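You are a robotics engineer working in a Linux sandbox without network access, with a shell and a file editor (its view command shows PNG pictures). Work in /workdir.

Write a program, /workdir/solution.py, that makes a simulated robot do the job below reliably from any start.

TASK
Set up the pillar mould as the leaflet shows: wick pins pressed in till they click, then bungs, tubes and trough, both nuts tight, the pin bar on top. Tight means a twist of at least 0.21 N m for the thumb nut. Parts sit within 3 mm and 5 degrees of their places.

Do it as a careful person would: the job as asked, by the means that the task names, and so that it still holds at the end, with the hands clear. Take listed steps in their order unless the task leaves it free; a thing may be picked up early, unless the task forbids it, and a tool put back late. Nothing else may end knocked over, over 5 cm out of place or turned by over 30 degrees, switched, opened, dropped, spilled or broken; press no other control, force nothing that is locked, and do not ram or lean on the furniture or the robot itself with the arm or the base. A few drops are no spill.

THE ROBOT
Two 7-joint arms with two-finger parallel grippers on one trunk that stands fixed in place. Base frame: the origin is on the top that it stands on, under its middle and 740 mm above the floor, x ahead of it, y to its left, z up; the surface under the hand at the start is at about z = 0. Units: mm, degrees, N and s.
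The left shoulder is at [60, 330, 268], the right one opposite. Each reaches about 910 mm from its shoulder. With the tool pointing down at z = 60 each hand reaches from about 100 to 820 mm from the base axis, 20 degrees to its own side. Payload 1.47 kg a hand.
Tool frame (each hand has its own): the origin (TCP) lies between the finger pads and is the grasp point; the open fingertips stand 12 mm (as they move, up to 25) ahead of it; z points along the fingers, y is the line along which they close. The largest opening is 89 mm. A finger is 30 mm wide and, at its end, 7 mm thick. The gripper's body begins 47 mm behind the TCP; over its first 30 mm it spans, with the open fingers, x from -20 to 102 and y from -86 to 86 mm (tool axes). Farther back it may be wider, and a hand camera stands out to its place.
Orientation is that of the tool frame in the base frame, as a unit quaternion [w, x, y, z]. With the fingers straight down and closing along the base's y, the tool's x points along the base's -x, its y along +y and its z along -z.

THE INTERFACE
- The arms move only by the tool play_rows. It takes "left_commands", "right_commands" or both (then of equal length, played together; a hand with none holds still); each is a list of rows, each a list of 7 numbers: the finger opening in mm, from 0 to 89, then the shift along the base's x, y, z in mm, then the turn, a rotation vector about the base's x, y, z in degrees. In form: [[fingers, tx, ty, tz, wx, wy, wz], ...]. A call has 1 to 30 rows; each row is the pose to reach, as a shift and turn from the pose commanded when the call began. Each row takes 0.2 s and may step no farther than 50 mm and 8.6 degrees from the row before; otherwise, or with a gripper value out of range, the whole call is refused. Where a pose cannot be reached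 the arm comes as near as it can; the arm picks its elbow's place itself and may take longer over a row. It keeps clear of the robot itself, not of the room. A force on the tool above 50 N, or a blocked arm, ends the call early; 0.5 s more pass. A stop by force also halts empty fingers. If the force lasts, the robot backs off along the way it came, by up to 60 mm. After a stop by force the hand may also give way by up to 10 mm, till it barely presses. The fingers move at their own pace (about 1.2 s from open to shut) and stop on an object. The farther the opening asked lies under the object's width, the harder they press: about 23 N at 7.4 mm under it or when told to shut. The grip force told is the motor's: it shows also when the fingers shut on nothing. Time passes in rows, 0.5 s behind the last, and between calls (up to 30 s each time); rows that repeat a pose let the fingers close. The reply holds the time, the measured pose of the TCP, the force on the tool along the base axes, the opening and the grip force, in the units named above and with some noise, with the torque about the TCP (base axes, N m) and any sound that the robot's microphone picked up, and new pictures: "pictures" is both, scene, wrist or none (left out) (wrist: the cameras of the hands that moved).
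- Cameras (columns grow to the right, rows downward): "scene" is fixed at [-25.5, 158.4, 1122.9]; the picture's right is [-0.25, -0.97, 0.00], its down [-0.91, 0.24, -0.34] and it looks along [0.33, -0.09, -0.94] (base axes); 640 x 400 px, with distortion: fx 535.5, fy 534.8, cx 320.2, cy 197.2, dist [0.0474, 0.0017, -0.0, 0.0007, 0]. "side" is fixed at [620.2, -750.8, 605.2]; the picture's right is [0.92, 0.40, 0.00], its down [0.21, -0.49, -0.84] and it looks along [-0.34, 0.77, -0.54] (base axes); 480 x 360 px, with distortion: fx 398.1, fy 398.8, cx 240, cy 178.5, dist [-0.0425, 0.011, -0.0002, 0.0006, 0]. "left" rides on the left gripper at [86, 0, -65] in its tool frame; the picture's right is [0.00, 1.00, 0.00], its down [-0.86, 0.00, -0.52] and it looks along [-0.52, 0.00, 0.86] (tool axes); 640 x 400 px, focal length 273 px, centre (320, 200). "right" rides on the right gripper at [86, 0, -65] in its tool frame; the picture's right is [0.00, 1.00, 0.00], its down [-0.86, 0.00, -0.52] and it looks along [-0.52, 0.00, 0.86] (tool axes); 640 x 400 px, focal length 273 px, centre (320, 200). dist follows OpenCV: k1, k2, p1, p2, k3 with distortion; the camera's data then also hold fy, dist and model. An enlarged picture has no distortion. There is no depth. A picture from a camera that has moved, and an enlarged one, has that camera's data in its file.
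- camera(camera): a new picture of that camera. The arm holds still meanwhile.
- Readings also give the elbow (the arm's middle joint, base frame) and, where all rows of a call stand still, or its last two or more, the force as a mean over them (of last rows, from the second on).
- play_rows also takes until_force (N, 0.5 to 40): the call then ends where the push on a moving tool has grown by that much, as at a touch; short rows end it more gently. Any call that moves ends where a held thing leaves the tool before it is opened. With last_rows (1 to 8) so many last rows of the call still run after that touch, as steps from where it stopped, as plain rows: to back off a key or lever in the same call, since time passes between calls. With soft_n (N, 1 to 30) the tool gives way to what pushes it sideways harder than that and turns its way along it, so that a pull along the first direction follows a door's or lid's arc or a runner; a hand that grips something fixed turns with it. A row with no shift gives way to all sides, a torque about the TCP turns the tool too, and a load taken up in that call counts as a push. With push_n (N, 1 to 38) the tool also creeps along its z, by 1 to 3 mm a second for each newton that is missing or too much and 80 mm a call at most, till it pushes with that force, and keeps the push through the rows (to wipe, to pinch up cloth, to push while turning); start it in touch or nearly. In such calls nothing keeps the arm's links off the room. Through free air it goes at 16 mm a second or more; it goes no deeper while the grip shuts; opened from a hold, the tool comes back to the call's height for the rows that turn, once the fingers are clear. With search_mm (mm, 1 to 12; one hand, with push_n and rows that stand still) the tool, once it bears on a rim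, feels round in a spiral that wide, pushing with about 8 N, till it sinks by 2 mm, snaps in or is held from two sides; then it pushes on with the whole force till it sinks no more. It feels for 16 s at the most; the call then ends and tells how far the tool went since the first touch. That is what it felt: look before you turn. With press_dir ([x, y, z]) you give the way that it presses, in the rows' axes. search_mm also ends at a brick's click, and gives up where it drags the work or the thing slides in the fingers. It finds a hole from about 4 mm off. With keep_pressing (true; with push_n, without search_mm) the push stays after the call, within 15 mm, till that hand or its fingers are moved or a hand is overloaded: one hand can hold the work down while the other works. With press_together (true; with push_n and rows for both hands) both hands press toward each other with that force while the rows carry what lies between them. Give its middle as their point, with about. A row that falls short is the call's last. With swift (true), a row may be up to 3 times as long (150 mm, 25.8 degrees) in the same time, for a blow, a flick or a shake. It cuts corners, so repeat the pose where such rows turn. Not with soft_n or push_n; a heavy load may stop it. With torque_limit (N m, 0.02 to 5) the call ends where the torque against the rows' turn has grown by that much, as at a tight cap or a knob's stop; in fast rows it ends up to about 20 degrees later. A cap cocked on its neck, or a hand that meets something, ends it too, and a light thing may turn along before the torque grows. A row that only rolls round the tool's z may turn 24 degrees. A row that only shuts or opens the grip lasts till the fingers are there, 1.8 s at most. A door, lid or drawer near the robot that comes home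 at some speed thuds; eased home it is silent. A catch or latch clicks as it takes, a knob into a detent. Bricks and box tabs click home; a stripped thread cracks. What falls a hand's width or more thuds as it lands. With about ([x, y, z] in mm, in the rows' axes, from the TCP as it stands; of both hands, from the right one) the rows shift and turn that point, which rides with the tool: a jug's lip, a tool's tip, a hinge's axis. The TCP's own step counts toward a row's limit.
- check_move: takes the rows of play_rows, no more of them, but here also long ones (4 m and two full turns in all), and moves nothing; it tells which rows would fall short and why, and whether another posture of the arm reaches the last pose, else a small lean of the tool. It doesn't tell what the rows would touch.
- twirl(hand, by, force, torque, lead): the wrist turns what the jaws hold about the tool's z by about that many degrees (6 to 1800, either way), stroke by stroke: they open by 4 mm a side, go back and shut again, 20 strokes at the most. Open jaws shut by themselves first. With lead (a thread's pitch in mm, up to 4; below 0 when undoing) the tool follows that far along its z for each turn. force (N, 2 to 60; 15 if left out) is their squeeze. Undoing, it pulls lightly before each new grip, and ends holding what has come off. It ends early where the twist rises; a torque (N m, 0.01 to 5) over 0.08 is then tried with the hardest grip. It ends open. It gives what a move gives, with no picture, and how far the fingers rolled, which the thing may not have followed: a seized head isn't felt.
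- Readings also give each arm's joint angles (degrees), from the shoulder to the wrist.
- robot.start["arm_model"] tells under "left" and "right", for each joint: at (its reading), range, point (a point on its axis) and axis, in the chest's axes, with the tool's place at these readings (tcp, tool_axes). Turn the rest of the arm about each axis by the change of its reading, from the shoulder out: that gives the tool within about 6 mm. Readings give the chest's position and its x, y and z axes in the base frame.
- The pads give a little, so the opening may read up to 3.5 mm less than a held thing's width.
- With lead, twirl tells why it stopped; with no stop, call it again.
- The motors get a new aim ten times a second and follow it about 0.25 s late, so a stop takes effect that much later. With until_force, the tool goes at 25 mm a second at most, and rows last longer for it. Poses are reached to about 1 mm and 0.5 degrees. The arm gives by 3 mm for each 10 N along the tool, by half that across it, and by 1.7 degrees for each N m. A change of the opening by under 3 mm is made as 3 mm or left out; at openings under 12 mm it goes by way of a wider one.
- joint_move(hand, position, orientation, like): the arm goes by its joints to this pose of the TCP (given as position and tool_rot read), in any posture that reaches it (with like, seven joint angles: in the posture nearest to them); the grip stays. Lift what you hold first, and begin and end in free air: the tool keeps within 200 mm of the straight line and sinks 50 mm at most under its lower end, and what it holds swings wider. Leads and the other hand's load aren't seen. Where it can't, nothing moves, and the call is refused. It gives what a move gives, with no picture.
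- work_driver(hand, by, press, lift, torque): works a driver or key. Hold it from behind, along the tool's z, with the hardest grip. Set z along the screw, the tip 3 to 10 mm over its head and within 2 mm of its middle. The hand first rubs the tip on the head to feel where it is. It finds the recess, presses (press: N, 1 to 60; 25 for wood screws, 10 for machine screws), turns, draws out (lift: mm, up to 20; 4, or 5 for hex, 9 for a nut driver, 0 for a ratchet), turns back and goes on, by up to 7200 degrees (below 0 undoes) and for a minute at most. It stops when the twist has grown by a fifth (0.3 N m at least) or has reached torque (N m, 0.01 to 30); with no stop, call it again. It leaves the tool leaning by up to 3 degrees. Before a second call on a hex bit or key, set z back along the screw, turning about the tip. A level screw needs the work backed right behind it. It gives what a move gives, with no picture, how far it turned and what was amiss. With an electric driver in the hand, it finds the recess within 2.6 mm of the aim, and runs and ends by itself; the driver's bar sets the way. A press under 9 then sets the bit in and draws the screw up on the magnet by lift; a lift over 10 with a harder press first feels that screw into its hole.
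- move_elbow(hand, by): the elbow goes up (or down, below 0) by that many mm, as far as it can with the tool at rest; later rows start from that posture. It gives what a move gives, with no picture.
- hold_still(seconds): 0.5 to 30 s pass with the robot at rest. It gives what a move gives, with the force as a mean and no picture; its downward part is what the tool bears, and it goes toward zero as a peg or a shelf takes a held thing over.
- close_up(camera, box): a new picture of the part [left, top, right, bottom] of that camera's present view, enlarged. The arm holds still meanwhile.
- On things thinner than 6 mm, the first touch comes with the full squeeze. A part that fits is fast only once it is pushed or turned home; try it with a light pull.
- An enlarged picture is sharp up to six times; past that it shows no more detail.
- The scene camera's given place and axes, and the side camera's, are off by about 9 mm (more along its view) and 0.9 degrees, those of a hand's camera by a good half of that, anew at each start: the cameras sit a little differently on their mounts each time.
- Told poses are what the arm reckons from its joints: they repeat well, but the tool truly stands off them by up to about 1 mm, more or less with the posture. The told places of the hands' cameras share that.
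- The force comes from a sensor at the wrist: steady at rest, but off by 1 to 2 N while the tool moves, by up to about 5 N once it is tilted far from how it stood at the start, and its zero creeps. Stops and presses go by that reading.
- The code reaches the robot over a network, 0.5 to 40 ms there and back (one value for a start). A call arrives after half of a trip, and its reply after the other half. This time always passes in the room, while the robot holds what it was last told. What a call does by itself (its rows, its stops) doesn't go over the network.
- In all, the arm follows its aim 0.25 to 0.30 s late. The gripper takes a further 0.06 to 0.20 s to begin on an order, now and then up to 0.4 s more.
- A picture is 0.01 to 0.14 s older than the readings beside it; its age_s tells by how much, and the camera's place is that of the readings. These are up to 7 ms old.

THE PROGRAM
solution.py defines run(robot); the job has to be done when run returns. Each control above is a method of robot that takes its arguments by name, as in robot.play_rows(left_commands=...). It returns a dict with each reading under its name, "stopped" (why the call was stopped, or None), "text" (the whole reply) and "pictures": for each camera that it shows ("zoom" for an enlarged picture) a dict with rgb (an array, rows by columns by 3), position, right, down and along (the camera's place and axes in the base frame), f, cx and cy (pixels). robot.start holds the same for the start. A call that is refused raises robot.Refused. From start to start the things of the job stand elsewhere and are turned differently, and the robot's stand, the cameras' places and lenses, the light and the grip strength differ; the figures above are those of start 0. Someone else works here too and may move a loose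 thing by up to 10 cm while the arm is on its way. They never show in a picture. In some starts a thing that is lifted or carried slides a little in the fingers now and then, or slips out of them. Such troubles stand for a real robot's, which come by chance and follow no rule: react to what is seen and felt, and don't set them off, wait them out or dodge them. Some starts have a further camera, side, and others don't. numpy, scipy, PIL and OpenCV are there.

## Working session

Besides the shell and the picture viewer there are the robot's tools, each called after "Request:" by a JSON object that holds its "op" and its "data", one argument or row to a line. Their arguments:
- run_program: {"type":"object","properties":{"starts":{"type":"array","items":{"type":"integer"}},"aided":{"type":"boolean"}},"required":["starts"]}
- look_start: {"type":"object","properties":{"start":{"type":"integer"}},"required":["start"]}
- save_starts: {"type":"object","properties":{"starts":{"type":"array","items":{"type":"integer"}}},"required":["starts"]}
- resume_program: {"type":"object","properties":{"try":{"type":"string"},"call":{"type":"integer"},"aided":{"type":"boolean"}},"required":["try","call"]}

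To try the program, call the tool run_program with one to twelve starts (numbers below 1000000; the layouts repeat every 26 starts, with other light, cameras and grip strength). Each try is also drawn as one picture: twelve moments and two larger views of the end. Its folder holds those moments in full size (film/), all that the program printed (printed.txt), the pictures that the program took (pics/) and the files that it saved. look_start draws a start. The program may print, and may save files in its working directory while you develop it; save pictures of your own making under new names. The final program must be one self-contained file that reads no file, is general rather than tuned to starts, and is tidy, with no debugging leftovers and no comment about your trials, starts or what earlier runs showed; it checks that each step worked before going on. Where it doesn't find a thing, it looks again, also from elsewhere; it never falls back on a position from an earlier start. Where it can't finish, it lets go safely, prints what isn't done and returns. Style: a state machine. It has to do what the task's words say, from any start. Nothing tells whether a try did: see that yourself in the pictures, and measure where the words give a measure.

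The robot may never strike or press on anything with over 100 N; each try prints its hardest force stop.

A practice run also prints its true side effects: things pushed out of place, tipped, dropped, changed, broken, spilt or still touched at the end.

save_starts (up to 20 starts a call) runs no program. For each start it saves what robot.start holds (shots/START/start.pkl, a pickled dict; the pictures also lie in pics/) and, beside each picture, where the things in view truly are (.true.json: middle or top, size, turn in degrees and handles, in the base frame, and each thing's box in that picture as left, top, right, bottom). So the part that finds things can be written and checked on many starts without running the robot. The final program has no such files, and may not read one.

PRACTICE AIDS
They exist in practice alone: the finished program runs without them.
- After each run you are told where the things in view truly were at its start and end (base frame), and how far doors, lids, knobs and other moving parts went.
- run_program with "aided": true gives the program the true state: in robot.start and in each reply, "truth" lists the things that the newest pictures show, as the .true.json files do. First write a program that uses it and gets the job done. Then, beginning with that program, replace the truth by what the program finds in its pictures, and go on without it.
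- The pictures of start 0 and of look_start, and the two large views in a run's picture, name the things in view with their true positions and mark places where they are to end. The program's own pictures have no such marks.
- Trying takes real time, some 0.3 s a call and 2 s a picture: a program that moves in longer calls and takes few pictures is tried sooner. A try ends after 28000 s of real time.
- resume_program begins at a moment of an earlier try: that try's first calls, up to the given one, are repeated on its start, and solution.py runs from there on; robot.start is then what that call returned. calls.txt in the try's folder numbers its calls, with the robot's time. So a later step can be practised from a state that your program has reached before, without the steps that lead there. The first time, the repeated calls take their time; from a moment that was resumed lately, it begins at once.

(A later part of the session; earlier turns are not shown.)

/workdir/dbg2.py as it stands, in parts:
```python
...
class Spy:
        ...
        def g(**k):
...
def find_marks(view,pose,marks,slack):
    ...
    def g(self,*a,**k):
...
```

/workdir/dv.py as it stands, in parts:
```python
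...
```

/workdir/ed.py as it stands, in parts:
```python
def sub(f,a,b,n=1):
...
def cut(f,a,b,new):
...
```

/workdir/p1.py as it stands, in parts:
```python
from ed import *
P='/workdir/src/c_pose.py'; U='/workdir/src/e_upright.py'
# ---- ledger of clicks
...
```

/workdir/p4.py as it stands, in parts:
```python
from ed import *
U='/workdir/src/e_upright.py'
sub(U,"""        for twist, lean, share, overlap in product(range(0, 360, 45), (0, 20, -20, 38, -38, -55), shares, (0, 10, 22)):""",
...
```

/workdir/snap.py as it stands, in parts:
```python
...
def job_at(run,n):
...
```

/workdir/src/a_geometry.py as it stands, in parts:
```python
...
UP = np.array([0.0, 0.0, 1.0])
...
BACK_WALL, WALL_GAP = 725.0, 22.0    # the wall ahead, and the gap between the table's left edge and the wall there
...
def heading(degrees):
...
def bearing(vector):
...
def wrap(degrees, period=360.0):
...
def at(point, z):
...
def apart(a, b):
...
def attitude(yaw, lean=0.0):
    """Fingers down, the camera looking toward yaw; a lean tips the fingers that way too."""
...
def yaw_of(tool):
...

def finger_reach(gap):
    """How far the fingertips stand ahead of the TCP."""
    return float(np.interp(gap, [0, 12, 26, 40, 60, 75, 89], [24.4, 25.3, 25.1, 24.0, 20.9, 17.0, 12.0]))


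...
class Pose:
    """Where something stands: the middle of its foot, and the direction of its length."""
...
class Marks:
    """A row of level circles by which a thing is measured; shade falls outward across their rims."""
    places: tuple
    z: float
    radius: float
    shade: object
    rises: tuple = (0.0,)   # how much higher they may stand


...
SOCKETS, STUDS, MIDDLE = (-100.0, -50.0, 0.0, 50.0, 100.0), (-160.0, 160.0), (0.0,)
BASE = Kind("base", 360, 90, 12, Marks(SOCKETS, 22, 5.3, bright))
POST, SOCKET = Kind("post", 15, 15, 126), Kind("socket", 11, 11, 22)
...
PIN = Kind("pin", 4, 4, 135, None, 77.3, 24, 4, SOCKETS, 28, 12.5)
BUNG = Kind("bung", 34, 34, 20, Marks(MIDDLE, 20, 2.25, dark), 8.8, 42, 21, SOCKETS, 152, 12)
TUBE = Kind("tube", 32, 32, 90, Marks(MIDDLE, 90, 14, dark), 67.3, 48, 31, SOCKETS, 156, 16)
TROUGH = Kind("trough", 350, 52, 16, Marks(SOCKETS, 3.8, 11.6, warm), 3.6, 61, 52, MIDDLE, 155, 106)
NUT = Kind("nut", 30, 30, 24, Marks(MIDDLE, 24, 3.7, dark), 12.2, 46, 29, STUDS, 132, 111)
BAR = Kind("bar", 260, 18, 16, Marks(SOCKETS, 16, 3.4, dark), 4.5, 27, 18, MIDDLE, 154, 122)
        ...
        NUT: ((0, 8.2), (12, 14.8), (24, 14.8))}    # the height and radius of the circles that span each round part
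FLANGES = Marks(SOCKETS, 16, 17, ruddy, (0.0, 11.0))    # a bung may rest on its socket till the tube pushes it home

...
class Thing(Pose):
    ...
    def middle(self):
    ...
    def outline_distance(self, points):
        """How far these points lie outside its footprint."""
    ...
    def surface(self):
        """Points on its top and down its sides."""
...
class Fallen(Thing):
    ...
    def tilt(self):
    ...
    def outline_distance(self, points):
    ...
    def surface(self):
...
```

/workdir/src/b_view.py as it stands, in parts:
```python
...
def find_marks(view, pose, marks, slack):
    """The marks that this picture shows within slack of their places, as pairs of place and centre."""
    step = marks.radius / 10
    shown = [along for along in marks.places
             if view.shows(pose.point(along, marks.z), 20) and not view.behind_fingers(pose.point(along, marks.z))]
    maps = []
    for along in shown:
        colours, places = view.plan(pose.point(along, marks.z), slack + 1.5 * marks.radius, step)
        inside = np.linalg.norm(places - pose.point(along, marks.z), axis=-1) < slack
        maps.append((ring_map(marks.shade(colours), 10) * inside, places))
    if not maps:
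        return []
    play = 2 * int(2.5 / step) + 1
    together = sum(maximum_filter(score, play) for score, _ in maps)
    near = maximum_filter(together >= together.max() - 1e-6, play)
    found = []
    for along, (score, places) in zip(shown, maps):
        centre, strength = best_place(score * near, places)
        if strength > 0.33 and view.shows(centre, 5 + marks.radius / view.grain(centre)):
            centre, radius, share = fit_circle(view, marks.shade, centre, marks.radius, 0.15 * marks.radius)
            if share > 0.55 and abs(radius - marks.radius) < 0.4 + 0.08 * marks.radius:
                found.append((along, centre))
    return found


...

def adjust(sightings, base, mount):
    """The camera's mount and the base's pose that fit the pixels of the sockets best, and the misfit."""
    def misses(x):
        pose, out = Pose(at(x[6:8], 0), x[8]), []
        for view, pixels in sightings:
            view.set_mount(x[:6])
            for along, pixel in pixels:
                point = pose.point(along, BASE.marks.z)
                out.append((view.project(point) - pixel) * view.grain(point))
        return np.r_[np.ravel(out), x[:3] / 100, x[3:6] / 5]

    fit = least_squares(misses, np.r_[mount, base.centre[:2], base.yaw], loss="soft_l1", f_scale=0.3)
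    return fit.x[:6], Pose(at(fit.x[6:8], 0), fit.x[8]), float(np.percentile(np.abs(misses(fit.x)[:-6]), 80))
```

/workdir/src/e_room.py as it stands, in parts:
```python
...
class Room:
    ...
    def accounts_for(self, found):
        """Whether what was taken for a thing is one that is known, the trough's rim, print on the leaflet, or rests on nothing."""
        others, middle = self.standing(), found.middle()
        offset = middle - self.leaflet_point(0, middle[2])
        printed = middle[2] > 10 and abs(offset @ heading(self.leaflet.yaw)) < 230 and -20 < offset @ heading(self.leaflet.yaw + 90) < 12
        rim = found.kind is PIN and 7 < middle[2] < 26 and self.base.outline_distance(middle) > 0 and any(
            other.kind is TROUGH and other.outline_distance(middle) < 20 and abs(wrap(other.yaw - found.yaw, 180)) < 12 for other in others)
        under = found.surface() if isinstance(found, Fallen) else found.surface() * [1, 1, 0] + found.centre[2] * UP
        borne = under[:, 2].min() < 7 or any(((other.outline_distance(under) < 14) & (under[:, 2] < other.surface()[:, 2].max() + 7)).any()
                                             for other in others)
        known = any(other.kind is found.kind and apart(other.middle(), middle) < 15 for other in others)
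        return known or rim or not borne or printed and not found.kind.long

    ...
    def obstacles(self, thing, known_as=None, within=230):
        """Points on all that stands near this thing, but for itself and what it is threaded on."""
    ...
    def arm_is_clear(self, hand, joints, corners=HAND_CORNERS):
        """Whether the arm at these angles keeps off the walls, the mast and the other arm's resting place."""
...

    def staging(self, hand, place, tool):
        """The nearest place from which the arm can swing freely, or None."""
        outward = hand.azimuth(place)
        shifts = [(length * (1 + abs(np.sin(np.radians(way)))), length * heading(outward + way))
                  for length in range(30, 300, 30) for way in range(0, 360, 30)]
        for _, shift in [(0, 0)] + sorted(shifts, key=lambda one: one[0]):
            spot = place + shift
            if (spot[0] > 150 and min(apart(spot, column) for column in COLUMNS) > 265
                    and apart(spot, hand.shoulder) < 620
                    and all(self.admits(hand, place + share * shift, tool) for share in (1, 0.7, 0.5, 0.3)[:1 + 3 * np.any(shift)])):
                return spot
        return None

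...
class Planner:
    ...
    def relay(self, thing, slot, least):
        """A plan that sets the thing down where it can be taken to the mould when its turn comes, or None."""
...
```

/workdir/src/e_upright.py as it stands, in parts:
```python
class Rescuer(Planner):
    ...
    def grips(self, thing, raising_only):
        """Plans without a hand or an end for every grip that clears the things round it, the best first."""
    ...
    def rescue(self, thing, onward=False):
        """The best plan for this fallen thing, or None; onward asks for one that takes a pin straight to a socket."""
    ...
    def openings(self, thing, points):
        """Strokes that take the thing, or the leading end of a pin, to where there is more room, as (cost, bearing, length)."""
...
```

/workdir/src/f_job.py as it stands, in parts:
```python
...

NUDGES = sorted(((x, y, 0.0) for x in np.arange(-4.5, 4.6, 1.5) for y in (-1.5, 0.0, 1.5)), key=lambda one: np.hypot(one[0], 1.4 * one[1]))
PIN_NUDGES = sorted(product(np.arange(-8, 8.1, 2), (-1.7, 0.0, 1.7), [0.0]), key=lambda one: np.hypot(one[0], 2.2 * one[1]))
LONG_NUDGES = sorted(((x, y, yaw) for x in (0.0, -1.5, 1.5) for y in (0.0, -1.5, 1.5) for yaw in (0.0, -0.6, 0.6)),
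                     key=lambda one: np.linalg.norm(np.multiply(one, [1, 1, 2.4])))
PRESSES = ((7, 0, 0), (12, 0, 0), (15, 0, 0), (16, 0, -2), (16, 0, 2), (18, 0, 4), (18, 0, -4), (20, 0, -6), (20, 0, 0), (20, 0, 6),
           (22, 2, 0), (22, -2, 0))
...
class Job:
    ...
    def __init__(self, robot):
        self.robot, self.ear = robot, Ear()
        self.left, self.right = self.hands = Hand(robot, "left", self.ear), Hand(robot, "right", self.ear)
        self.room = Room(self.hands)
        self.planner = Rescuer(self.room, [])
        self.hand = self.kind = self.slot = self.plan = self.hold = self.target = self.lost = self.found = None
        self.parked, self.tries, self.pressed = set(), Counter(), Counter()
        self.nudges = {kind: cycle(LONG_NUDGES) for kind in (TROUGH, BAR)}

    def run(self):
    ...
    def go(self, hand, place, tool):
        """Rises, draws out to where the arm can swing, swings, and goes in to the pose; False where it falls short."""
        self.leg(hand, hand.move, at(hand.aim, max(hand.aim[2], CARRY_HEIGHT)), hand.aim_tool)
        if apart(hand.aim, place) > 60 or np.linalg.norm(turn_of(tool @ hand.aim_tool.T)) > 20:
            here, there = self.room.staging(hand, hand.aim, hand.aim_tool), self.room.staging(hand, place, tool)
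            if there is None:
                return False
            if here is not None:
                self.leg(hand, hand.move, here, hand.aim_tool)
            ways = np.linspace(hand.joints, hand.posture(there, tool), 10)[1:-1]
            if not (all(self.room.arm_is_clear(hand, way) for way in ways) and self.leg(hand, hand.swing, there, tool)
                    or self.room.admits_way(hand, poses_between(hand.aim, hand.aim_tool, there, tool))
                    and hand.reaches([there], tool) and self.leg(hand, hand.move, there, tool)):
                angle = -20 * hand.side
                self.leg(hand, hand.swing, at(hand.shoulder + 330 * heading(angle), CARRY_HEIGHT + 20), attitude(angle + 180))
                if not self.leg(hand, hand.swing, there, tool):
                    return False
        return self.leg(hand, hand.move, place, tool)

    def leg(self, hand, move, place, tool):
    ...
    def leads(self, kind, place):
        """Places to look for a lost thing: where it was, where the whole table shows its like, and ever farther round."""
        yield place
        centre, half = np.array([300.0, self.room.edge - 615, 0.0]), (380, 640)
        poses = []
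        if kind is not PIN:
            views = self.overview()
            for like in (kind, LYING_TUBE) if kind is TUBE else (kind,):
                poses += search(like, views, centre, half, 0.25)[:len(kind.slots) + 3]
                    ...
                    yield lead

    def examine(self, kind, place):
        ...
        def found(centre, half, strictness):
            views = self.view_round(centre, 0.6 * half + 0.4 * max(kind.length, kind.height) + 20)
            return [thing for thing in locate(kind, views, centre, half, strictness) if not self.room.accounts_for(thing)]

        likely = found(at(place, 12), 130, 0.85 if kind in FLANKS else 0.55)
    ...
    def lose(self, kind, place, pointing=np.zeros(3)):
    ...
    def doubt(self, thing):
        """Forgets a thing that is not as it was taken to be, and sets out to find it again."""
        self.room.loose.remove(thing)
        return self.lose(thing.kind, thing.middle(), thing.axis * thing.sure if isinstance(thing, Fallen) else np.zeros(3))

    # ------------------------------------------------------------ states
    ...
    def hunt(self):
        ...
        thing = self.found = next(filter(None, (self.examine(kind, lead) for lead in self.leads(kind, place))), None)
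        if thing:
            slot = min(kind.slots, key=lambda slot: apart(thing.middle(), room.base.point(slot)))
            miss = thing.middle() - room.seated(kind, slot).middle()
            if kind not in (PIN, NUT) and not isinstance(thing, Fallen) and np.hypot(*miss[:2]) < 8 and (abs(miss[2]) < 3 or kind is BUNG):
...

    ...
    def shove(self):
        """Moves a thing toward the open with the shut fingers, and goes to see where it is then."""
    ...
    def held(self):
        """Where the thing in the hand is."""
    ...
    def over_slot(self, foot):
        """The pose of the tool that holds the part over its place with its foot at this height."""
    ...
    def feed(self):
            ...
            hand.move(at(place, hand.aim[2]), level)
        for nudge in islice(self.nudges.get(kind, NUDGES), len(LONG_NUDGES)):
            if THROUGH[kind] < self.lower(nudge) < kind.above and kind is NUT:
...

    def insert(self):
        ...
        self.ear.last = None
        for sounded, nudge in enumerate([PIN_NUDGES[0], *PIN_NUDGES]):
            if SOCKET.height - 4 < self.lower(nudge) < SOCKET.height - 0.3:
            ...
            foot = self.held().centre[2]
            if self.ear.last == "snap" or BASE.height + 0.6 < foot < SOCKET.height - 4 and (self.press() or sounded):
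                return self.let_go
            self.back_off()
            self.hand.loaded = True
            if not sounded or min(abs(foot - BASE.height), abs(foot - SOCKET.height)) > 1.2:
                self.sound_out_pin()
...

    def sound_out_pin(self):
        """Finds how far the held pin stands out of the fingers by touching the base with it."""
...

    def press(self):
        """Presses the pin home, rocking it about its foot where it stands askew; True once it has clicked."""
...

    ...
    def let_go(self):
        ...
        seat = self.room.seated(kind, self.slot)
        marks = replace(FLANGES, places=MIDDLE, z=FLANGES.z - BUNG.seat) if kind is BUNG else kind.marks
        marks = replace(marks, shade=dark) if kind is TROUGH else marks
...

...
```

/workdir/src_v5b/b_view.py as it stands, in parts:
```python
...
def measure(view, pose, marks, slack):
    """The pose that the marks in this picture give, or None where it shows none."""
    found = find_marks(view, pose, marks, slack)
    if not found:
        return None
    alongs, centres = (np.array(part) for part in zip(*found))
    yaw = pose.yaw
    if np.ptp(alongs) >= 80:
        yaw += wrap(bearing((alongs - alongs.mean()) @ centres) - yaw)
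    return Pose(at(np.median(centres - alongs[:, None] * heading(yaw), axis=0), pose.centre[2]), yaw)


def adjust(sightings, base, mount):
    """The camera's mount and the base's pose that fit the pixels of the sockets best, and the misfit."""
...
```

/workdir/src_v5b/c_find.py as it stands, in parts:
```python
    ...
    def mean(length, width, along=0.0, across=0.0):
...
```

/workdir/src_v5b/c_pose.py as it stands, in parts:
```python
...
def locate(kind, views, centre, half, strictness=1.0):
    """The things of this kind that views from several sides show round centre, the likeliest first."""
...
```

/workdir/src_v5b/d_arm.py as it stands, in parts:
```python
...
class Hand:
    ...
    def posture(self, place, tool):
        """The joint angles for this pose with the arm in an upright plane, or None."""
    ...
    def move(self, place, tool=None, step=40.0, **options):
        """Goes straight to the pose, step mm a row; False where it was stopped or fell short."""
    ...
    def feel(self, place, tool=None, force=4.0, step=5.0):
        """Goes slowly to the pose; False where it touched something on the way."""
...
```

View /workdir/m.png

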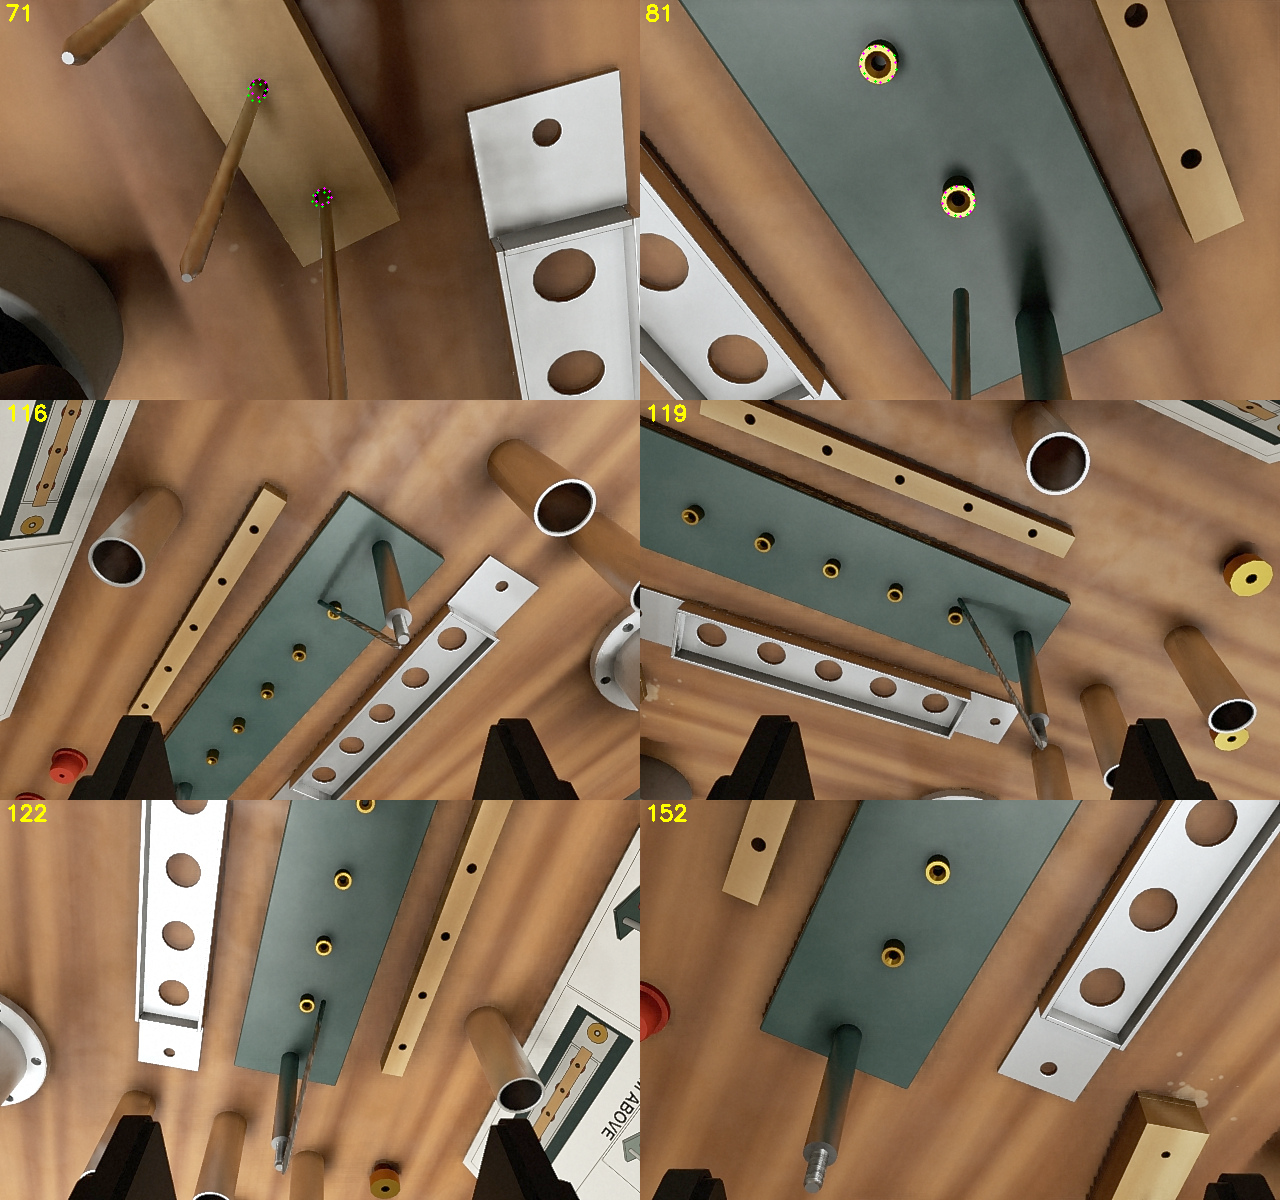

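```bash
cd /workdir && for s in 141 146 149 155 131 134 137 151; do ./brief.sh 058_start$s | grep -E "==|\{|LEFT|POP|SHORT|REFUSED|nomark|no-|BLOCK|FORCE" | cut -c1-250; done
```

```text
== 058_start141
225: bung -100 l (398 276) LEFT@238 {locate bung [253, 256, 259] 398,281,10/0}
337: bung 50 l (156 260) lean30 RELAY THUD@354 LEFT@354 {locate bung [371, 374, 377] 271,38,14/111 330,-0,22/0}
377: bung 50 l (268 29) RELAY T36.9 {locate bung [409, 412, 415] 228,100,13/108}
415: bung 50 l (228 91) lean35 RELAY T25.6 {locate bung [446, 449, 452] 461,357,10/0}
564: tube 50 r (422 -202) nomark@582 {slid} T91.4
698: tube -100 r (241 -150) nomark@715 {slid} T92.2
725: tube -100 r (241 -149) THUD@738 LEFT@738 {locate tube [753, 756, 759] 254,-135,45/0}
879: nut 160 r (308 -324) nomark@900 no-base@903 T155.1 w157 w154 w152 w153!
923: bar 0 l (385 81) lean-38 T89.6 no-bar@934 no-bar@943 {locate bar [943, 946, 949] 385,78,8/0}
949: bar 0 r (385 78) lean-38 T44.3 p no-bar@965 no-bar@974 {locate bar [974, 977, 980] 403,63,8/0}
980: bar 0 l (403 63) lean-20 T44.0 p no-bar@993 no-bar@1002 {locate bar [1002, 1005, 1008] 418,75,8/0}
== 058_start146
94: pin 100 l (220 491) T153.5 T152.2 {out 140.2} T153.4 ppp SNAP@124
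323: bung 50 l (144 431) lean-30 RELAY LEFT@344 {locate bung [360, 363, 366] 289,455,10/0}
568: tube -100 r (69 -226) lean30 RELAY nomark@581 T93.6
751: bar 0 l (378 177) lean-15 T152.2 POP, POP, POP, POP@775 SNAP, SNAP, SNAP, SNAP@776 END real 2909
== 058_start149
449: tube -50 r (135 -253) lean30 RELAY nomark@462 T93.0
504: tube -100 r (96 -414) lean30 RELAY chk-short@510 chk-short@511 nomark@519 T93.8
618: nut 160 r (222 -538) nomark@639 no-base@642 T154.6 w157 w154 w151 w154!
== 058_start155
148: pin 50 l (292 405) T121.9 p T113.5 {out 101.5} T115.1 ppp SNAP@179
267: bung 0 l (197 270) lean-30 RELAY nomark@276 {locate bung [298, 302, 306] 241,320,10/0}
363: bung 50 l (-12 127) lean-30 RELAY REFUSED@380 T36.1
788: nut 160 r (307 -393) nomark@807 no-base@810 T161.4 p w156 w153 w152 w153!
824: bar 0 r (396 -40) T151.9 POP@848 SNAP@849 END real 3141
== 058_start131
141: pin 50 l (153 225) lean-30 LEFT@153
155: pin 50 l (152 224) lean-30 BLOCKED@171 T116.7 ppp SNAP@181
539: trough 0 r (216 -98) T147.6 {slid} T26.2
629: nut 160 r (436 -266) nomark@648 no-base@651 T162.7 p w156 w153 w150 w154!
== 058_start134
89: pin 100 l (202 236) lean-30 BLOCKED@106 THUD@107 LEFT@107 {locate pin [122, 125, 128] 414,165,3/90} {pt 131 -0.7} {pt 132 1.0} {pt 135 -0.7} {pt 136 0.6} {pt 139 -0.7} {pt 140 1.0}
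140: pin 100 l (359 205) RELAY T24.7 {locate pin [174, 177, 180] 226,-88,19/90 203,-87,14/89} {pt 183 1.0} {pt 184 -0.7} {pt 187 1.0} {pt 188 -0.7} {pt 191 -0.7} {pt 192 -0.7}
192: pin 100 l (158 -88) lean35 nomark@208 nomark@209 T135.0 ppp SNAP@215
218: pin 100 l (183 206) lean-30 BLOCKED@233 nomark@239 nomark@240 nomark@240 T123.4 ppppp SNAP@248
279: pin 50 l (159 171) lean-30 REFUSED@296 T116.5 ppp SNAP@308
338: bung -50 l (456 102) {slid} T39.2
638: tube -100 r (238 -385) lean-15 RELAY LEFT@659 {locate tube [675, 678, 681] 331,-335,18/90}
681: tube -100 r (354 -296) lean35 RELAY T67.7 {locate tube [714, 717, 720] 339,-337,45/0}
814: nut 160 r (325 -560) nomark@833 no-base@836 T162.1 p w155 w152 w150 w154!
851: bar 0 r (447 -181) T167.2 POP, POP, POP@874 SNAP, SNAP, SNAP@875 T151.9 END real 3413
== 058_start137
615: nut 160 r (231 -136) nomark@636 no-base@639 T154.5 w157 w155 w152 w153!
== 058_start151
227: bung -50 l (362 344) nomark@235 {locate bung [249, 252, 255] 445,375,10/0}
255: bung -50 l (445 375) nomark@279 nomark@279 {locate bung [294, 297, 300] 331,-36,143/42}
300: bung -50 r (337 -33) T164.6 POP, THUD@307 {locate bung [321, 324, 327] 334,-34,22/0 334,-85,22/0}
327: bung -50 r (337 -33) pp SNAP@335 {reseat -50.0 let_go}
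367: bung 50 l (552 442) nomark@379 THUD@389
648: nut 160 r (303 -258) nomark@666 no-base@669 T162.0 p w157 w155 w152 w153!
683: bar 0 r (435 -64) T152.0 POP, POP@704 SNAP@705
708: bar 0 r (436 -62) POP@716 pp SNAP@718 {reseat 0.0 let_go}
721: pin 0 l (334 17) pp SNAP@731 {reseat -50.0 let_go} END real 2952
```

```bash
cd /workdir && cat > t61.py <<'EOF'
from snap import *
J,R,P=job_at('058_start142',503)
th=[t for t in R.loose if isinstance(t,Fallen)][0]
print(th.middle(),th.axis,th.tilt(),R.edge,[ (t.kind.name,t.centre) for t in R.loose if apart(t.centre,th.centre)<250])
t=time.time(); G=P.grips(th,False); print(len(G),[(g.yaw,g.lean,round(g.room,1)) for g in G[:10]],time.time()-t)
pts=R.obstacles(th,th,400)
print(sorted(P.openings(th,pts[th.outline_distance(pts)<260]))[:10])
print(P.shove(th),time.time()-t)
EOF
timeout 200 python3 t61.py; python3 vv.py 058_start142 471 474 477 c=3 s=0.7
```

```text
[316.01 637.2   13.14] [0.09 0.28 0.95] 17.304397542701352 624.0 [('bung', array([315.06, 634.38,   3.59]))]
0 [] 0.3545980453491211
[(np.float64(-32.93288953132843), np.float64(260.0), 75), (np.float64(-32.8395171201615), np.float64(280.0), 75), (np.float64(-30.4139757177212), np.float64(251.50570536468362), 75), (np.float64(-24.152526798815412), np.float64(300.0), 75), (np.float64(-24.152526798815316), np.float64(240.0), 75), (np.float64(-15.589116844309933), np.float64(260.0), 55), (np.float64(-15.248716316000106), np.float64(280.0), 55), (np.float64(-13.14111630803211), np.float64(251.50570536468362), 55), (np.float64(-8.78948625652574), np.float64(240.0), 55), (np.float64(-8.613786594256112), np.float64(300.0), 55)]
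None 10.934921741485596
```

View /workdir/m.png

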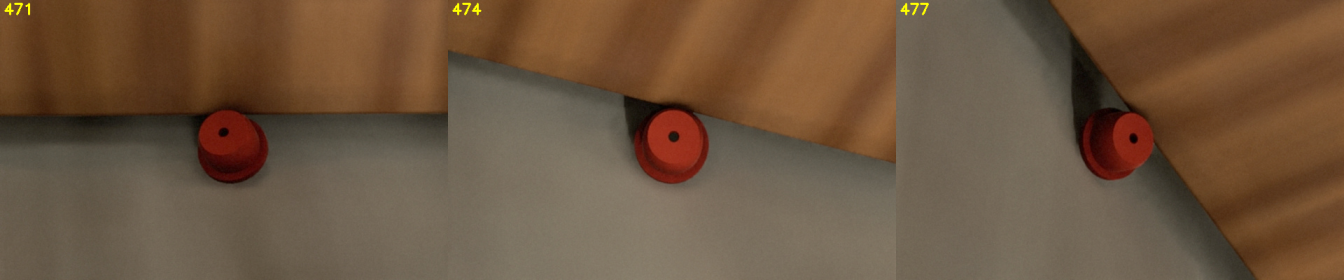

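```bash
cd /workdir && sed -n '/^99 /,/^108 /p' runs/058_start134/spy.txt | cut -c1-330; sed -n '/^229 /,/^240 /p' runs/058_start134/spy.txt | cut -c1-330;  sed -n '/^166 /,/^173 /p' runs/058_start131/spy.txt | cut -c1-330; sed -n '/^702 /,/^720 /p' runs/058_start151/spy.txt | cut -c1-200
```

```text
99 close_ l
   # marks 99 r2.7 40:2.4,1.9 80:3.5,5.6
100 play_r l until=4.0 t169.8 [208.7, 242.0, 181.3] F[0.6, 0.6, 0.1] T[-0.04, 0.05, 0.03] g23.7 J[7, -39, 0, 159, 17, 86, -151]
101 play_r l until=3 t175.2 [208.4, 242.1, 109.5] F[0.5, 0.1, -0.5] T[-0.01, 0.09, 0.0] g23.7 J[7, -30, 2, 166, 19, 71, -155]
102 play_r l t176.7 [208.3, 242.1, 109.4] F[0.3, 0.2, -0.7] T[-0.11, 0.09, 0.04] g3.9 J[7, -30, 2, 166, 19, 71, -155]
   # > grasp -> lift
103 play_r l t178.8 [207.7, 241.9, 181.6] F[0.3, 0.3, -0.6] T[-0.04, 0.07, 0.0] g3.7 J[6, -39, 1, 159, 17, 87, -151]
104 play_r l t180.1 [261.7, 269.8, 285.1] F[0.0, -0.3, -0.7] T[0.04, 0.02, -0.02] g3.7 J[5, -31, -4, 136, 12, 102, -151]
   # hold [-48.6  -0.   91.4] 30.03
   # > lift -> carry
105 play_r l t181.2 [319.8, 252.5, 285.0] F[0.3, 0.3, -0.6] T[-0.03, 0.06, 0.01] g3.7 J[7, -19, -4, 127, 14, 98, -150]
106 joint_ l t184.2 [347.8, 188.7, 274.7] F[-0.4, 0.7, -0.6] T[-0.11, -0.07, 0.04] g3.7 J[27, -48, -14, 155, 16, 55, -60] ['the left forearm leant on something, up to 39 N', 'stopped (left hand): the arm was blocked (forearm on something outside); the commanded pose is now the measured one']
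107 joint_ l t185.8 [360.2, 205.3, 290.6] F[-0.5, 0.8, 0.1] T[-0.09, -0.09, 0.0] g0.0 J[22, -41, -3, 145, 4, 64, -24] ['heard: thud', 'stopped (left hand): the held thing left the tool; the commanded pose is now the measured one']
108 play_r l t187.1 [359.9, 205.3, 290.3] F[-0.5, 0.3, 0.1] T[-0.03, -0.09, 0.02] g23.9 J[22, -41, -3, 145, 4, 64, -24]
229 play_r l t423.3 [184.3, 206.7, 109.6] F[-0.2, -0.1, -0.3] T[0.04, -0.03, 0.02] g3.9 J[15, -35, 4, 169, 24, 70, -149]
   # > grasp -> lift
230 play_r l t425.4 [184.3, 206.5, 181.6] F[-0.7, -0.3, -0.6] T[0.05, -0.07, 0.01] g3.9 J[13, -44, 3, 162, 22, 86, -144]
231 play_r l t426.5 [238.2, 233.8, 285.2] F[0.0, -0.2, -0.3] T[0.05, 0.0, 0.01] g3.9 J[10, -36, -2, 140, 16, 101, -144]
   # hold [-48.1   0.   91.8] 30.49
   # > lift -> carry
232 play_r l t428.4 [315.9, 191.3, 284.9] F[-0.3, 0.2, -0.5] T[0.0, -0.01, 0.03] g3.9 J[13, -19, 0, 127, 19, 96, -142]
233 joint_ l t431.2 [330.5, 152.5, 272.5] F[-0.9, 0.1, -0.4] T[0.01, -0.14, 0.1] g3.9 J[31, -46, -11, 154, 20, 56, -65] ['the left forearm leant on something, up to 45 N', 'stopped (left hand): the arm was blocked (forearm on something outside); the commanded pose is now the measured one']
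234 joint_ l t433.9 [370.2, 217.7, 304.6] F[-0.7, 0.1, 0.0] T[0.01, -0.13, 0.0] g3.9 J[19, -29, 1, 132, 0, 78, 0]
235 hold_s r secon=0.5 t435.0 [190.6, -686.5, 380.2] F[0.6, 0.7, 0.7] T[-0.1, 0.07, -0.01] g69.9 J[-71, -18, 1, 110, 0, 88, 0]
236 joint_ l t438.2 [334.5, 4.3, 284.3] F[-0.1, 0.6, 0.6] T[-0.11, 0.0, -0.03] g3.9 J[59, 2, 5, 107, -25, 89, 128]
237 hold_s r secon=0.5 t439.2 [190.6, -686.6, 380.1] F[0.5, 0.5, 0.7] T[-0.07, 0.06, -0.01] g69.9 J[-71, -18, 1, 110, 0, 88, 0]
238 play_r l until=4.0 t443.5 [335.1, 4.0, 189.9] F[-0.1, 0.5, 1.1] T[-0.12, 0.01, -0.03] g3.9 J[58, 6, 5, 117, -26, 76, 134]
239 close_ l
   # marks 239 r5.3 NONE
240 camera l
166 play_r l until=3 t295.8 [156.5, 224.3, 109.3] F[0.0, -0.8, -1.5] T[0.09, 0.12, -0.04] g24.1 J[21, -37, 2, 170, 17, 75, -158]
167 play_r l t297.4 [156.4, 224.5, 109.3] F[0.0, -0.1, -1.5] T[0.15, 0.11, -0.05] g4.1 J[21, -37, 3, 170, 17, 75, -158]
   # > grasp -> lift
168 play_r l t299.6 [156.0, 225.1, 181.1] F[-0.2, -0.6, -1.5] T[0.07, 0.08, -0.04] g4.1 J[21, -46, 1, 162, 15, 91, -154]
169 play_r l t300.9 [216.3, 232.5, 285.4] F[0.0, -0.7, -1.2] T[0.09, 0.08, -0.04] g4.1 J[20, -36, -3, 139, 11, 104, -155]
   # hold [-48.1  -0.   91.5] 74.66
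   # > lift -> carry
170 play_r l t303.0 [291.5, 184.3, 285.4] F[-0.2, -0.7, -1.3] T[0.09, 0.07, -0.05] g4.1 J[22, -18, -2, 126, 13, 99, -154]
171 joint_ l t305.8 [344.5, 117.1, 265.4] F[-0.2, -0.5, -0.6] T[0.04, -0.02, 0.01] g4.1 J[42, -37, -17, 149, 20, 53, -70] ['the left forearm leant on something, up to 49 N', 'stopped (left hand): the arm was blocked (forearm on something outside); the commanded pose is now the measured one']
172 check_ l
173 play_r l t309.3 [334.4, -75.7, 286.0] F[-0.3, 0.7, 0.5] T[-0.08, 0.02, -0.06] g4.1 J[-25, -30, 81, 115, 1, 61, 72] ['the left forearm leant on something, up to 7 N']
702 play_r r t1465.9 [333.3, 16.9, 285.4] F[-0.1, 1.7, -2.0] T[-0.28, -0.04, -0.02] g17.9 J[40, -7, 11, 115, 2, 72, -39]
703 play_r r until=4.0 t1470.6 [333.3, 17.2, 184.1] F[0.0, 1.2, -1.7] T[-0.2, -0.01, -0.03] g17.9 J[39, -2, 12, 127, 1, 55, -38]
704 play_r r until=2.5 t1475.1 [333.9, 17.0, 152.0] F[0.2, 0.9, -0.7] T[-0.26, 0.02, -0.03] g17.9 J[39, 0, 12, 130, 0, 50, -38] ['heard: pop, pop', 'stopped in row 19 (right hand): TOUCH']
   # > feed -> let_go
705 play_r r t1476.2 [333.9, 17.0, 152.0] F[0.3, 1.0, -1.1] T[-0.17, 0.03, -0.02] g27.7 J[39, 0, 12, 130, 0, 50, -38] ['heard: snap']
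706 play_r r t1477.2 [333.5, 16.7, 190.3] F[-0.2, 1.4, -2.1] T[-0.23, -0.04, -0.02] g27.7 J[39, -3, 12, 127, 1, 56, -38]
707 close_ r
   # marks 707 r3.4 -50:0.4,0.0 0:0.5,0.2 50:0.7,0.5
708 play_r r t1478.5 [333.6, 16.6, 284.9] F[0.5, 1.2, -1.3] T[-0.21, 0.06, -0.03] g27.7 J[39, -7, 12, 115, 2, 72, -39]
   # > let_go -> choose
   # PLAN bar 0.0 right (435.5 -62.2 0 80.6) lean 0.0 yaw 260 270 room 10.4 spot None real 2849 Plan end 0 low None
   # > choose -> reseat
709 joint_ r t1481.4 [189.5, -686.7, 380.3] F[0.3, 1.2, -1.6] T[-0.21, 0.03, -0.02] g27.7 J[-71, -18, 1, 110, 0, 88, 0]
710 hold_s r secon=0.5 t1482.5 [190.0, -687.2, 380.3] F[0.0, 1.4, -1.5] T[-0.24, -0.01, -0.02] g27.7 J[-71, -18, 1, 110, 0, 88, 0]
711 joint_ l t1485.0 [333.1, 16.9, 284.9] F[0.4, 0.5, -0.8] T[-0.06, 0.04, 0.0] g61.6 J[47, -12, 2, 120, 0, 72, -12]
712 hold_s r secon=0.5 t1486.0 [189.8, -687.3, 380.5] F[0.2, 1.4, -1.6] T[-0.22, 0.01, -0.02] g27.7 J[-71, -18, 1, 110, 0, 88, 0]
713 play_r l t1487.6 [333.6, 17.2, 284.9] F[0.3, 0.5, -0.8] T[-0.06, 0.03, 0.0] g33.5 J[47, -12, 2, 120, 0, 72, -12]
714 play_r l until=4.0 t1492.2 [333.8, 16.8, 184.8] F[0.2, 0.3, -0.8] T[-0.02, 0.02, 0.0] g33.5 J[46, -7, 2, 132, 0, 55, -12]
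715 play_r l until=3 t1494.2 [333.7, 16.9, 166.6] F[0.3, 0.5, -0.8] T[-0.05, 0.02, 0.01] g33.5 J[46, -6, 3, 134, 0, 52, -12]
716 play_r l t1496.0 [333.7, 16.9, 166.6] F[0.3, 0.6, -0.8] T[-0.06, 0.02, 0.01] g3.9 J[46, -6, 3, 134, 0, 52, -12] ['heard: pop']
717 play_r l push_=7 press=[0, 0, -1] t1497.3 [335.9, 15.0, 166.5] F[-0.3, 0.7, 6.7] T[-0.1, -0.02, -0.01] g3.5 J[46, -5, 3, 134, 1, 52, -12]
718 play_r l push_=12 press=[0, 0, -1] t1498.7 [334.6, 16.7, 166.7] F[-1.3, 3.5, 14.2] T[-0.07, 0.02, 0.0] g3.5 J[46, -6, 3, 134, 0, 51, -12] ['heard: snap']
   # NOTE reseat 0.0 let_go
   # > reseat -> let_go
719 play_r l t1500.9 [334.2, 17.0, 166.8] F[0.4, 0.5, -1.0] T[-0.06, 0.03, 0.0] g24.2 J[46, -6, 3, 134, 0, 51, -12]
720 play_r l t1501.9 [332.6, 19.6, 181.3] F[0.3, 0.6, -1.0] T[-0.08, 0.03, 0.0] g24.2 J[46, -7, 3, 133, 0, 54, -12]
```

```bash
cd /workdir && cp -r src src_v6 && cat > e1.py <<'EOF'
from ed import *
P='src/c_pose.py'; U='src/e_upright.py'
# --- flanges: only seated ones count
sub(A,'''    rises: tuple = (0.0,)   # how much higher they may stand
''','''    play: float = 0.08      # the share by which a circle's radius may seem off
''')
sub(A,'''FLANGES = Marks(SOCKETS, 16, 17, ruddy, (0.0, 11.0))    # a bung may rest on its socket till the tube pushes it home''',
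'''FLANGES = Marks(SOCKETS, 16, 17.05, ruddy, 0.0)    # a bung that hangs askew on its socket looks larger, and is no mark''')
sub(B,'''            if share > 0.55 and abs(radius - marks.radius) < 0.4 + 0.08 * marks.radius:''',
'''            if share > (0.55 if marks.play else 0.62) and abs(radius - marks.radius) < 0.4 + marks.play * marks.radius:''')
cut(B,'''    poses = []
    for found in filter(None''','''def adjust(''','''    found = find_marks(view, pose, marks, slack)
    if not found:
        return None
    alongs, centres = (np.array(part) for part in zip(*found))
    yaw = pose.yaw
    if np.ptp(alongs) >= 80:
        yaw += wrap(bearing((alongs - alongs.mean()) @ centres) - yaw)
    return Pose(at(np.median(centres - alongs[:, None] * heading(yaw), axis=0), pose.centre[2]), yaw)


''')
sub(J,'''replace(FLANGES, places=MIDDLE, z=FLANGES.z - BUNG.seat) if''','''replace(FLANGES, places=MIDDLE, z=FLANGES.z - BUNG.seat, play=0.05) if''')
# --- nudges
cut(J,'NUDGES = sorted(((x, y, 0.0)','PRESSES =','''def nudges(alongs, acrosses, yaws=(0.0,), weights=(1, 1.3, 2.4)):
    """Small shifts and turns with which a part feels for its place, the smallest first."""
    return sorted(product(alongs, acrosses, yaws), key=lambda nudge: np.linalg.norm(np.multiply(nudge, weights)))


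NUDGES = {PIN: nudges(np.arange(-8, 8.1, 2), (-1.7, 0, 1.7), weights=(1, 2.2, 0)),
          TUBE: nudges(np.arange(-5, 5.1, 2.5), (-2.5, 0, 2.5)),
          **dict.fromkeys((BUNG, NUT), nudges(np.arange(-4.5, 4.6, 1.5), (-1.5, 0, 1.5))),
          **dict.fromkeys((TROUGH, BAR), nudges((0, -1.5, 1.5), (0, -1.5, 1.5), (0, -0.6, 0.6), (1, 1, 2.4)))}
''')
sub(J,'''        self.nudges = {kind: cycle(LONG_NUDGES) for kind in (TROUGH, BAR)}
''','''        self.nudges = {(kind, slot): cycle(NUDGES[kind]) for kind in (TUBE, TROUGH, BAR) for slot in kind.slots}
''')
sub(J,'''islice(self.nudges.get(kind, NUDGES), len(LONG_NUDGES)):''','''islice(self.nudges.get((kind, self.slot), NUDGES[kind]), len(NUDGES[kind])):''')
sub(J,'''enumerate([PIN_NUDGES[0], *PIN_NUDGES])''','''enumerate([NUDGES[PIN][0], *NUDGES[PIN]])''')
# --- pin: not let go unless it stands in the socket
sub(J,'''            if self.ear.last == "snap" or BASE.height + 0.6 < foot < SOCKET.height - 4 and (self.press() or sounded):
                return self.let_go
''','''            sunk = BASE.height + 0.6 < foot < SOCKET.height - 4
            if self.ear.last == "snap" or sunk and (self.press() or sounded and self.is_hemmed_in()):
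                return self.let_go
''')
sub(J,'''            if not sounded or min(abs(foot - BASE.height), abs(foot - SOCKET.height)) > 1.2:''','''            if sunk or not sounded or min(abs(foot - BASE.height), abs(foot - SOCKET.height)) > 1.2:''')
cut(J,'''    def sound_out_pin(self):''','''    def press(self):''','''    def is_hemmed_in(self):
        """Whether the held pin's foot meets a wall on both sides, as it does in a socket."""
        hand, start, free = self.hand, self.hand.aim + 2 * UP, False
        for way in (1, -1):
            hand.move(start)
            free = free or hand.feel(start + 8 * way * hand.tool[:, 1], force=2.5, step=1.5)
        hand.move(start)
        return not free

    def sound_out_pin(self):
        """Finds how far the held pin stands out of the fingers by touching the base with it."""
        hand = self.hand
        start, aside = hand.aim, 20 * heading(self.room.base.yaw + 90)
        for rise in (8, 25, 42):
            hand.move(start + rise * UP)
            if hand.feel(hand.aim + aside, force=2.5, step=4):
                break
        if not hand.feel(hand.aim - (self.held().centre[2] + 4) * UP, force=3, step=2.5):
            self.hold.centre = self.hold.centre + hand.tool.T @ UP * (BASE.height - self.held().centre[2])
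        hand.move(at(hand.aim, self.over_slot(PIN.above)[0][2]))

''')
# --- swings
sub(A,'''def finger_reach(gap):''','''def lean_of(tool):
    return float(np.degrees(np.arcsin(np.clip(tool[:, 2] @ heading(yaw_of(tool)), -1, 1))))


def finger_reach(gap):''')
sub(E,'''    def staging(self, hand, place, tool):''','''    def admits_swing(self, hand, place, tool):
        """Whether the arm keeps clear on a swing to this pose, be it straight in its joints or with the tool keeping its lean."""
        goal, start = hand.posture(place, tool), np.r_[hand.aim, yaw_of(hand.aim_tool), lean_of(hand.aim_tool)]
        roll = hand.side * ((goal - hand.joints) @ [-1, 0, 0, 0, 0, 0, 1])
        end = np.r_[place, start[3] + roll + wrap(yaw_of(tool) - start[3] - roll), lean_of(tool)]
        leaning = [hand.posture(way[:3], attitude(*way[3:])) for way in np.linspace(start, end, 12)[1:-1] if abs(way[4]) > 3]
        return all(way is not None and self.arm_is_clear(hand, way) for way in (*np.linspace(hand.joints, goal, 10)[1:-1], *leaning))

    def staging(self, hand, place, tool):''')
sub(J,'''            ways = np.linspace(hand.joints, hand.posture(there, tool), 10)[1:-1]
            if not (all(self.room.arm_is_clear(hand, way) for way in ways) and self.leg(hand, hand.swing, there, tool)
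''','''            if not (self.room.admits_swing(hand, there, tool) and self.leg(hand, hand.swing, there, tool)
''')
# --- phantoms
sub(E,'''        known = any(other.kind is found.kind and apart(other.middle(), middle) < 15 for other in others)
''','''        twins = [other for other in others if other.kind is found.kind]
        near = 15 if found.kind.long or isinstance(found, Fallen) else max(15, 0.8 * found.kind.width)
        known = any(apart(other.middle(), middle) < (15 if isinstance(other, Fallen) else near) for other in twins)
''')
sub(J,'''            return [thing for thing in locate(kind, views, centre, half, strictness) if not self.room.accounts_for(thing)]
''','''            things = [thing for thing in locate(kind, views, centre, half, strictness) if not self.room.accounts_for(thing)]
            return sorted(things, key=lambda thing: sum(np.linalg.norm(thing.middle() - other) < 10 for other in self.doubted) // 2)
''')
sub(J,'''        self.room.loose.remove(thing)
        return self.lose(thing.kind, thing.middle()''','''        self.room.loose.remove(thing)
        self.doubted.append(thing.middle())
        return self.lose(thing.kind, thing.middle()''')
sub(J,'''        self.parked, self.tries, self.pressed = set(), Counter(), Counter()''','''        self.parked, self.doubted, self.tries, self.pressed = set(), [], Counter(), Counter()''')
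# --- nothing stands in the wall
sub(J,'''        if thing:
            slot = min(''','''        if thing:
            thing.centre = thing.centre - [0, max(thing.surface()[:, 1].max() - room.edge - WALL_GAP, 0), 0]
            slot = min(''')
EOF
python3 e1.py && cat > t61.py <<'EOF'
from snap import *
J,R,P=job_at('058_start142',503)
th=[t for t in R.loose if isinstance(t,Fallen)][0]
th.centre = th.centre - [0, max(th.surface()[:, 1].max() - R.edge - WALL_GAP, 0), 0]
print(th.middle(),th.axis,th.tilt(),R.edge)
t=time.time(); G=P.grips(th,False); print(len(G),[(g.yaw,g.lean,round(g.room,1)) for g in G[:10]],time.time()-t)
p=P.rescue(th); print(p and (p.hand.name,p.yaw,p.lean,p.tipping,p.grip,p.spot.centre))
R.loose.remove(th)
for x in (230,316,450,600):
  for y in (600,615,629):
    u=Thing(np.array([x,y,0.]),0,BUNG); R.loose.append(u); p=P.relay(u,100,2); print(x,y,p and (p.hand.name,p.yaw,p.lean,round(p.room,1))); R.loose.remove(u)
EOF
timeout 200 python3 t61.py
```

```text
[316.01 631.77  13.14] [0.09 0.28 0.95] 17.304397542701352 624.0
0 [] 0.2863309383392334
None
230 600 ('left', 105, 30.0, 14.0)
230 615 None
230 629 None
316 600 ('left', 105, 30.0, 14.0)
316 615 ('left', 90, 40.0, 10.5)
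316 629 None
450 600 ('left', 105, 30.0, 14.0)
450 615 ('left', 90, 30.0, 11.9)
450 629 None
600 600 ('left', 90, 30.0, 14.0)
600 615 ('left', 90, 30.0, 11.9)
600 629 None
```

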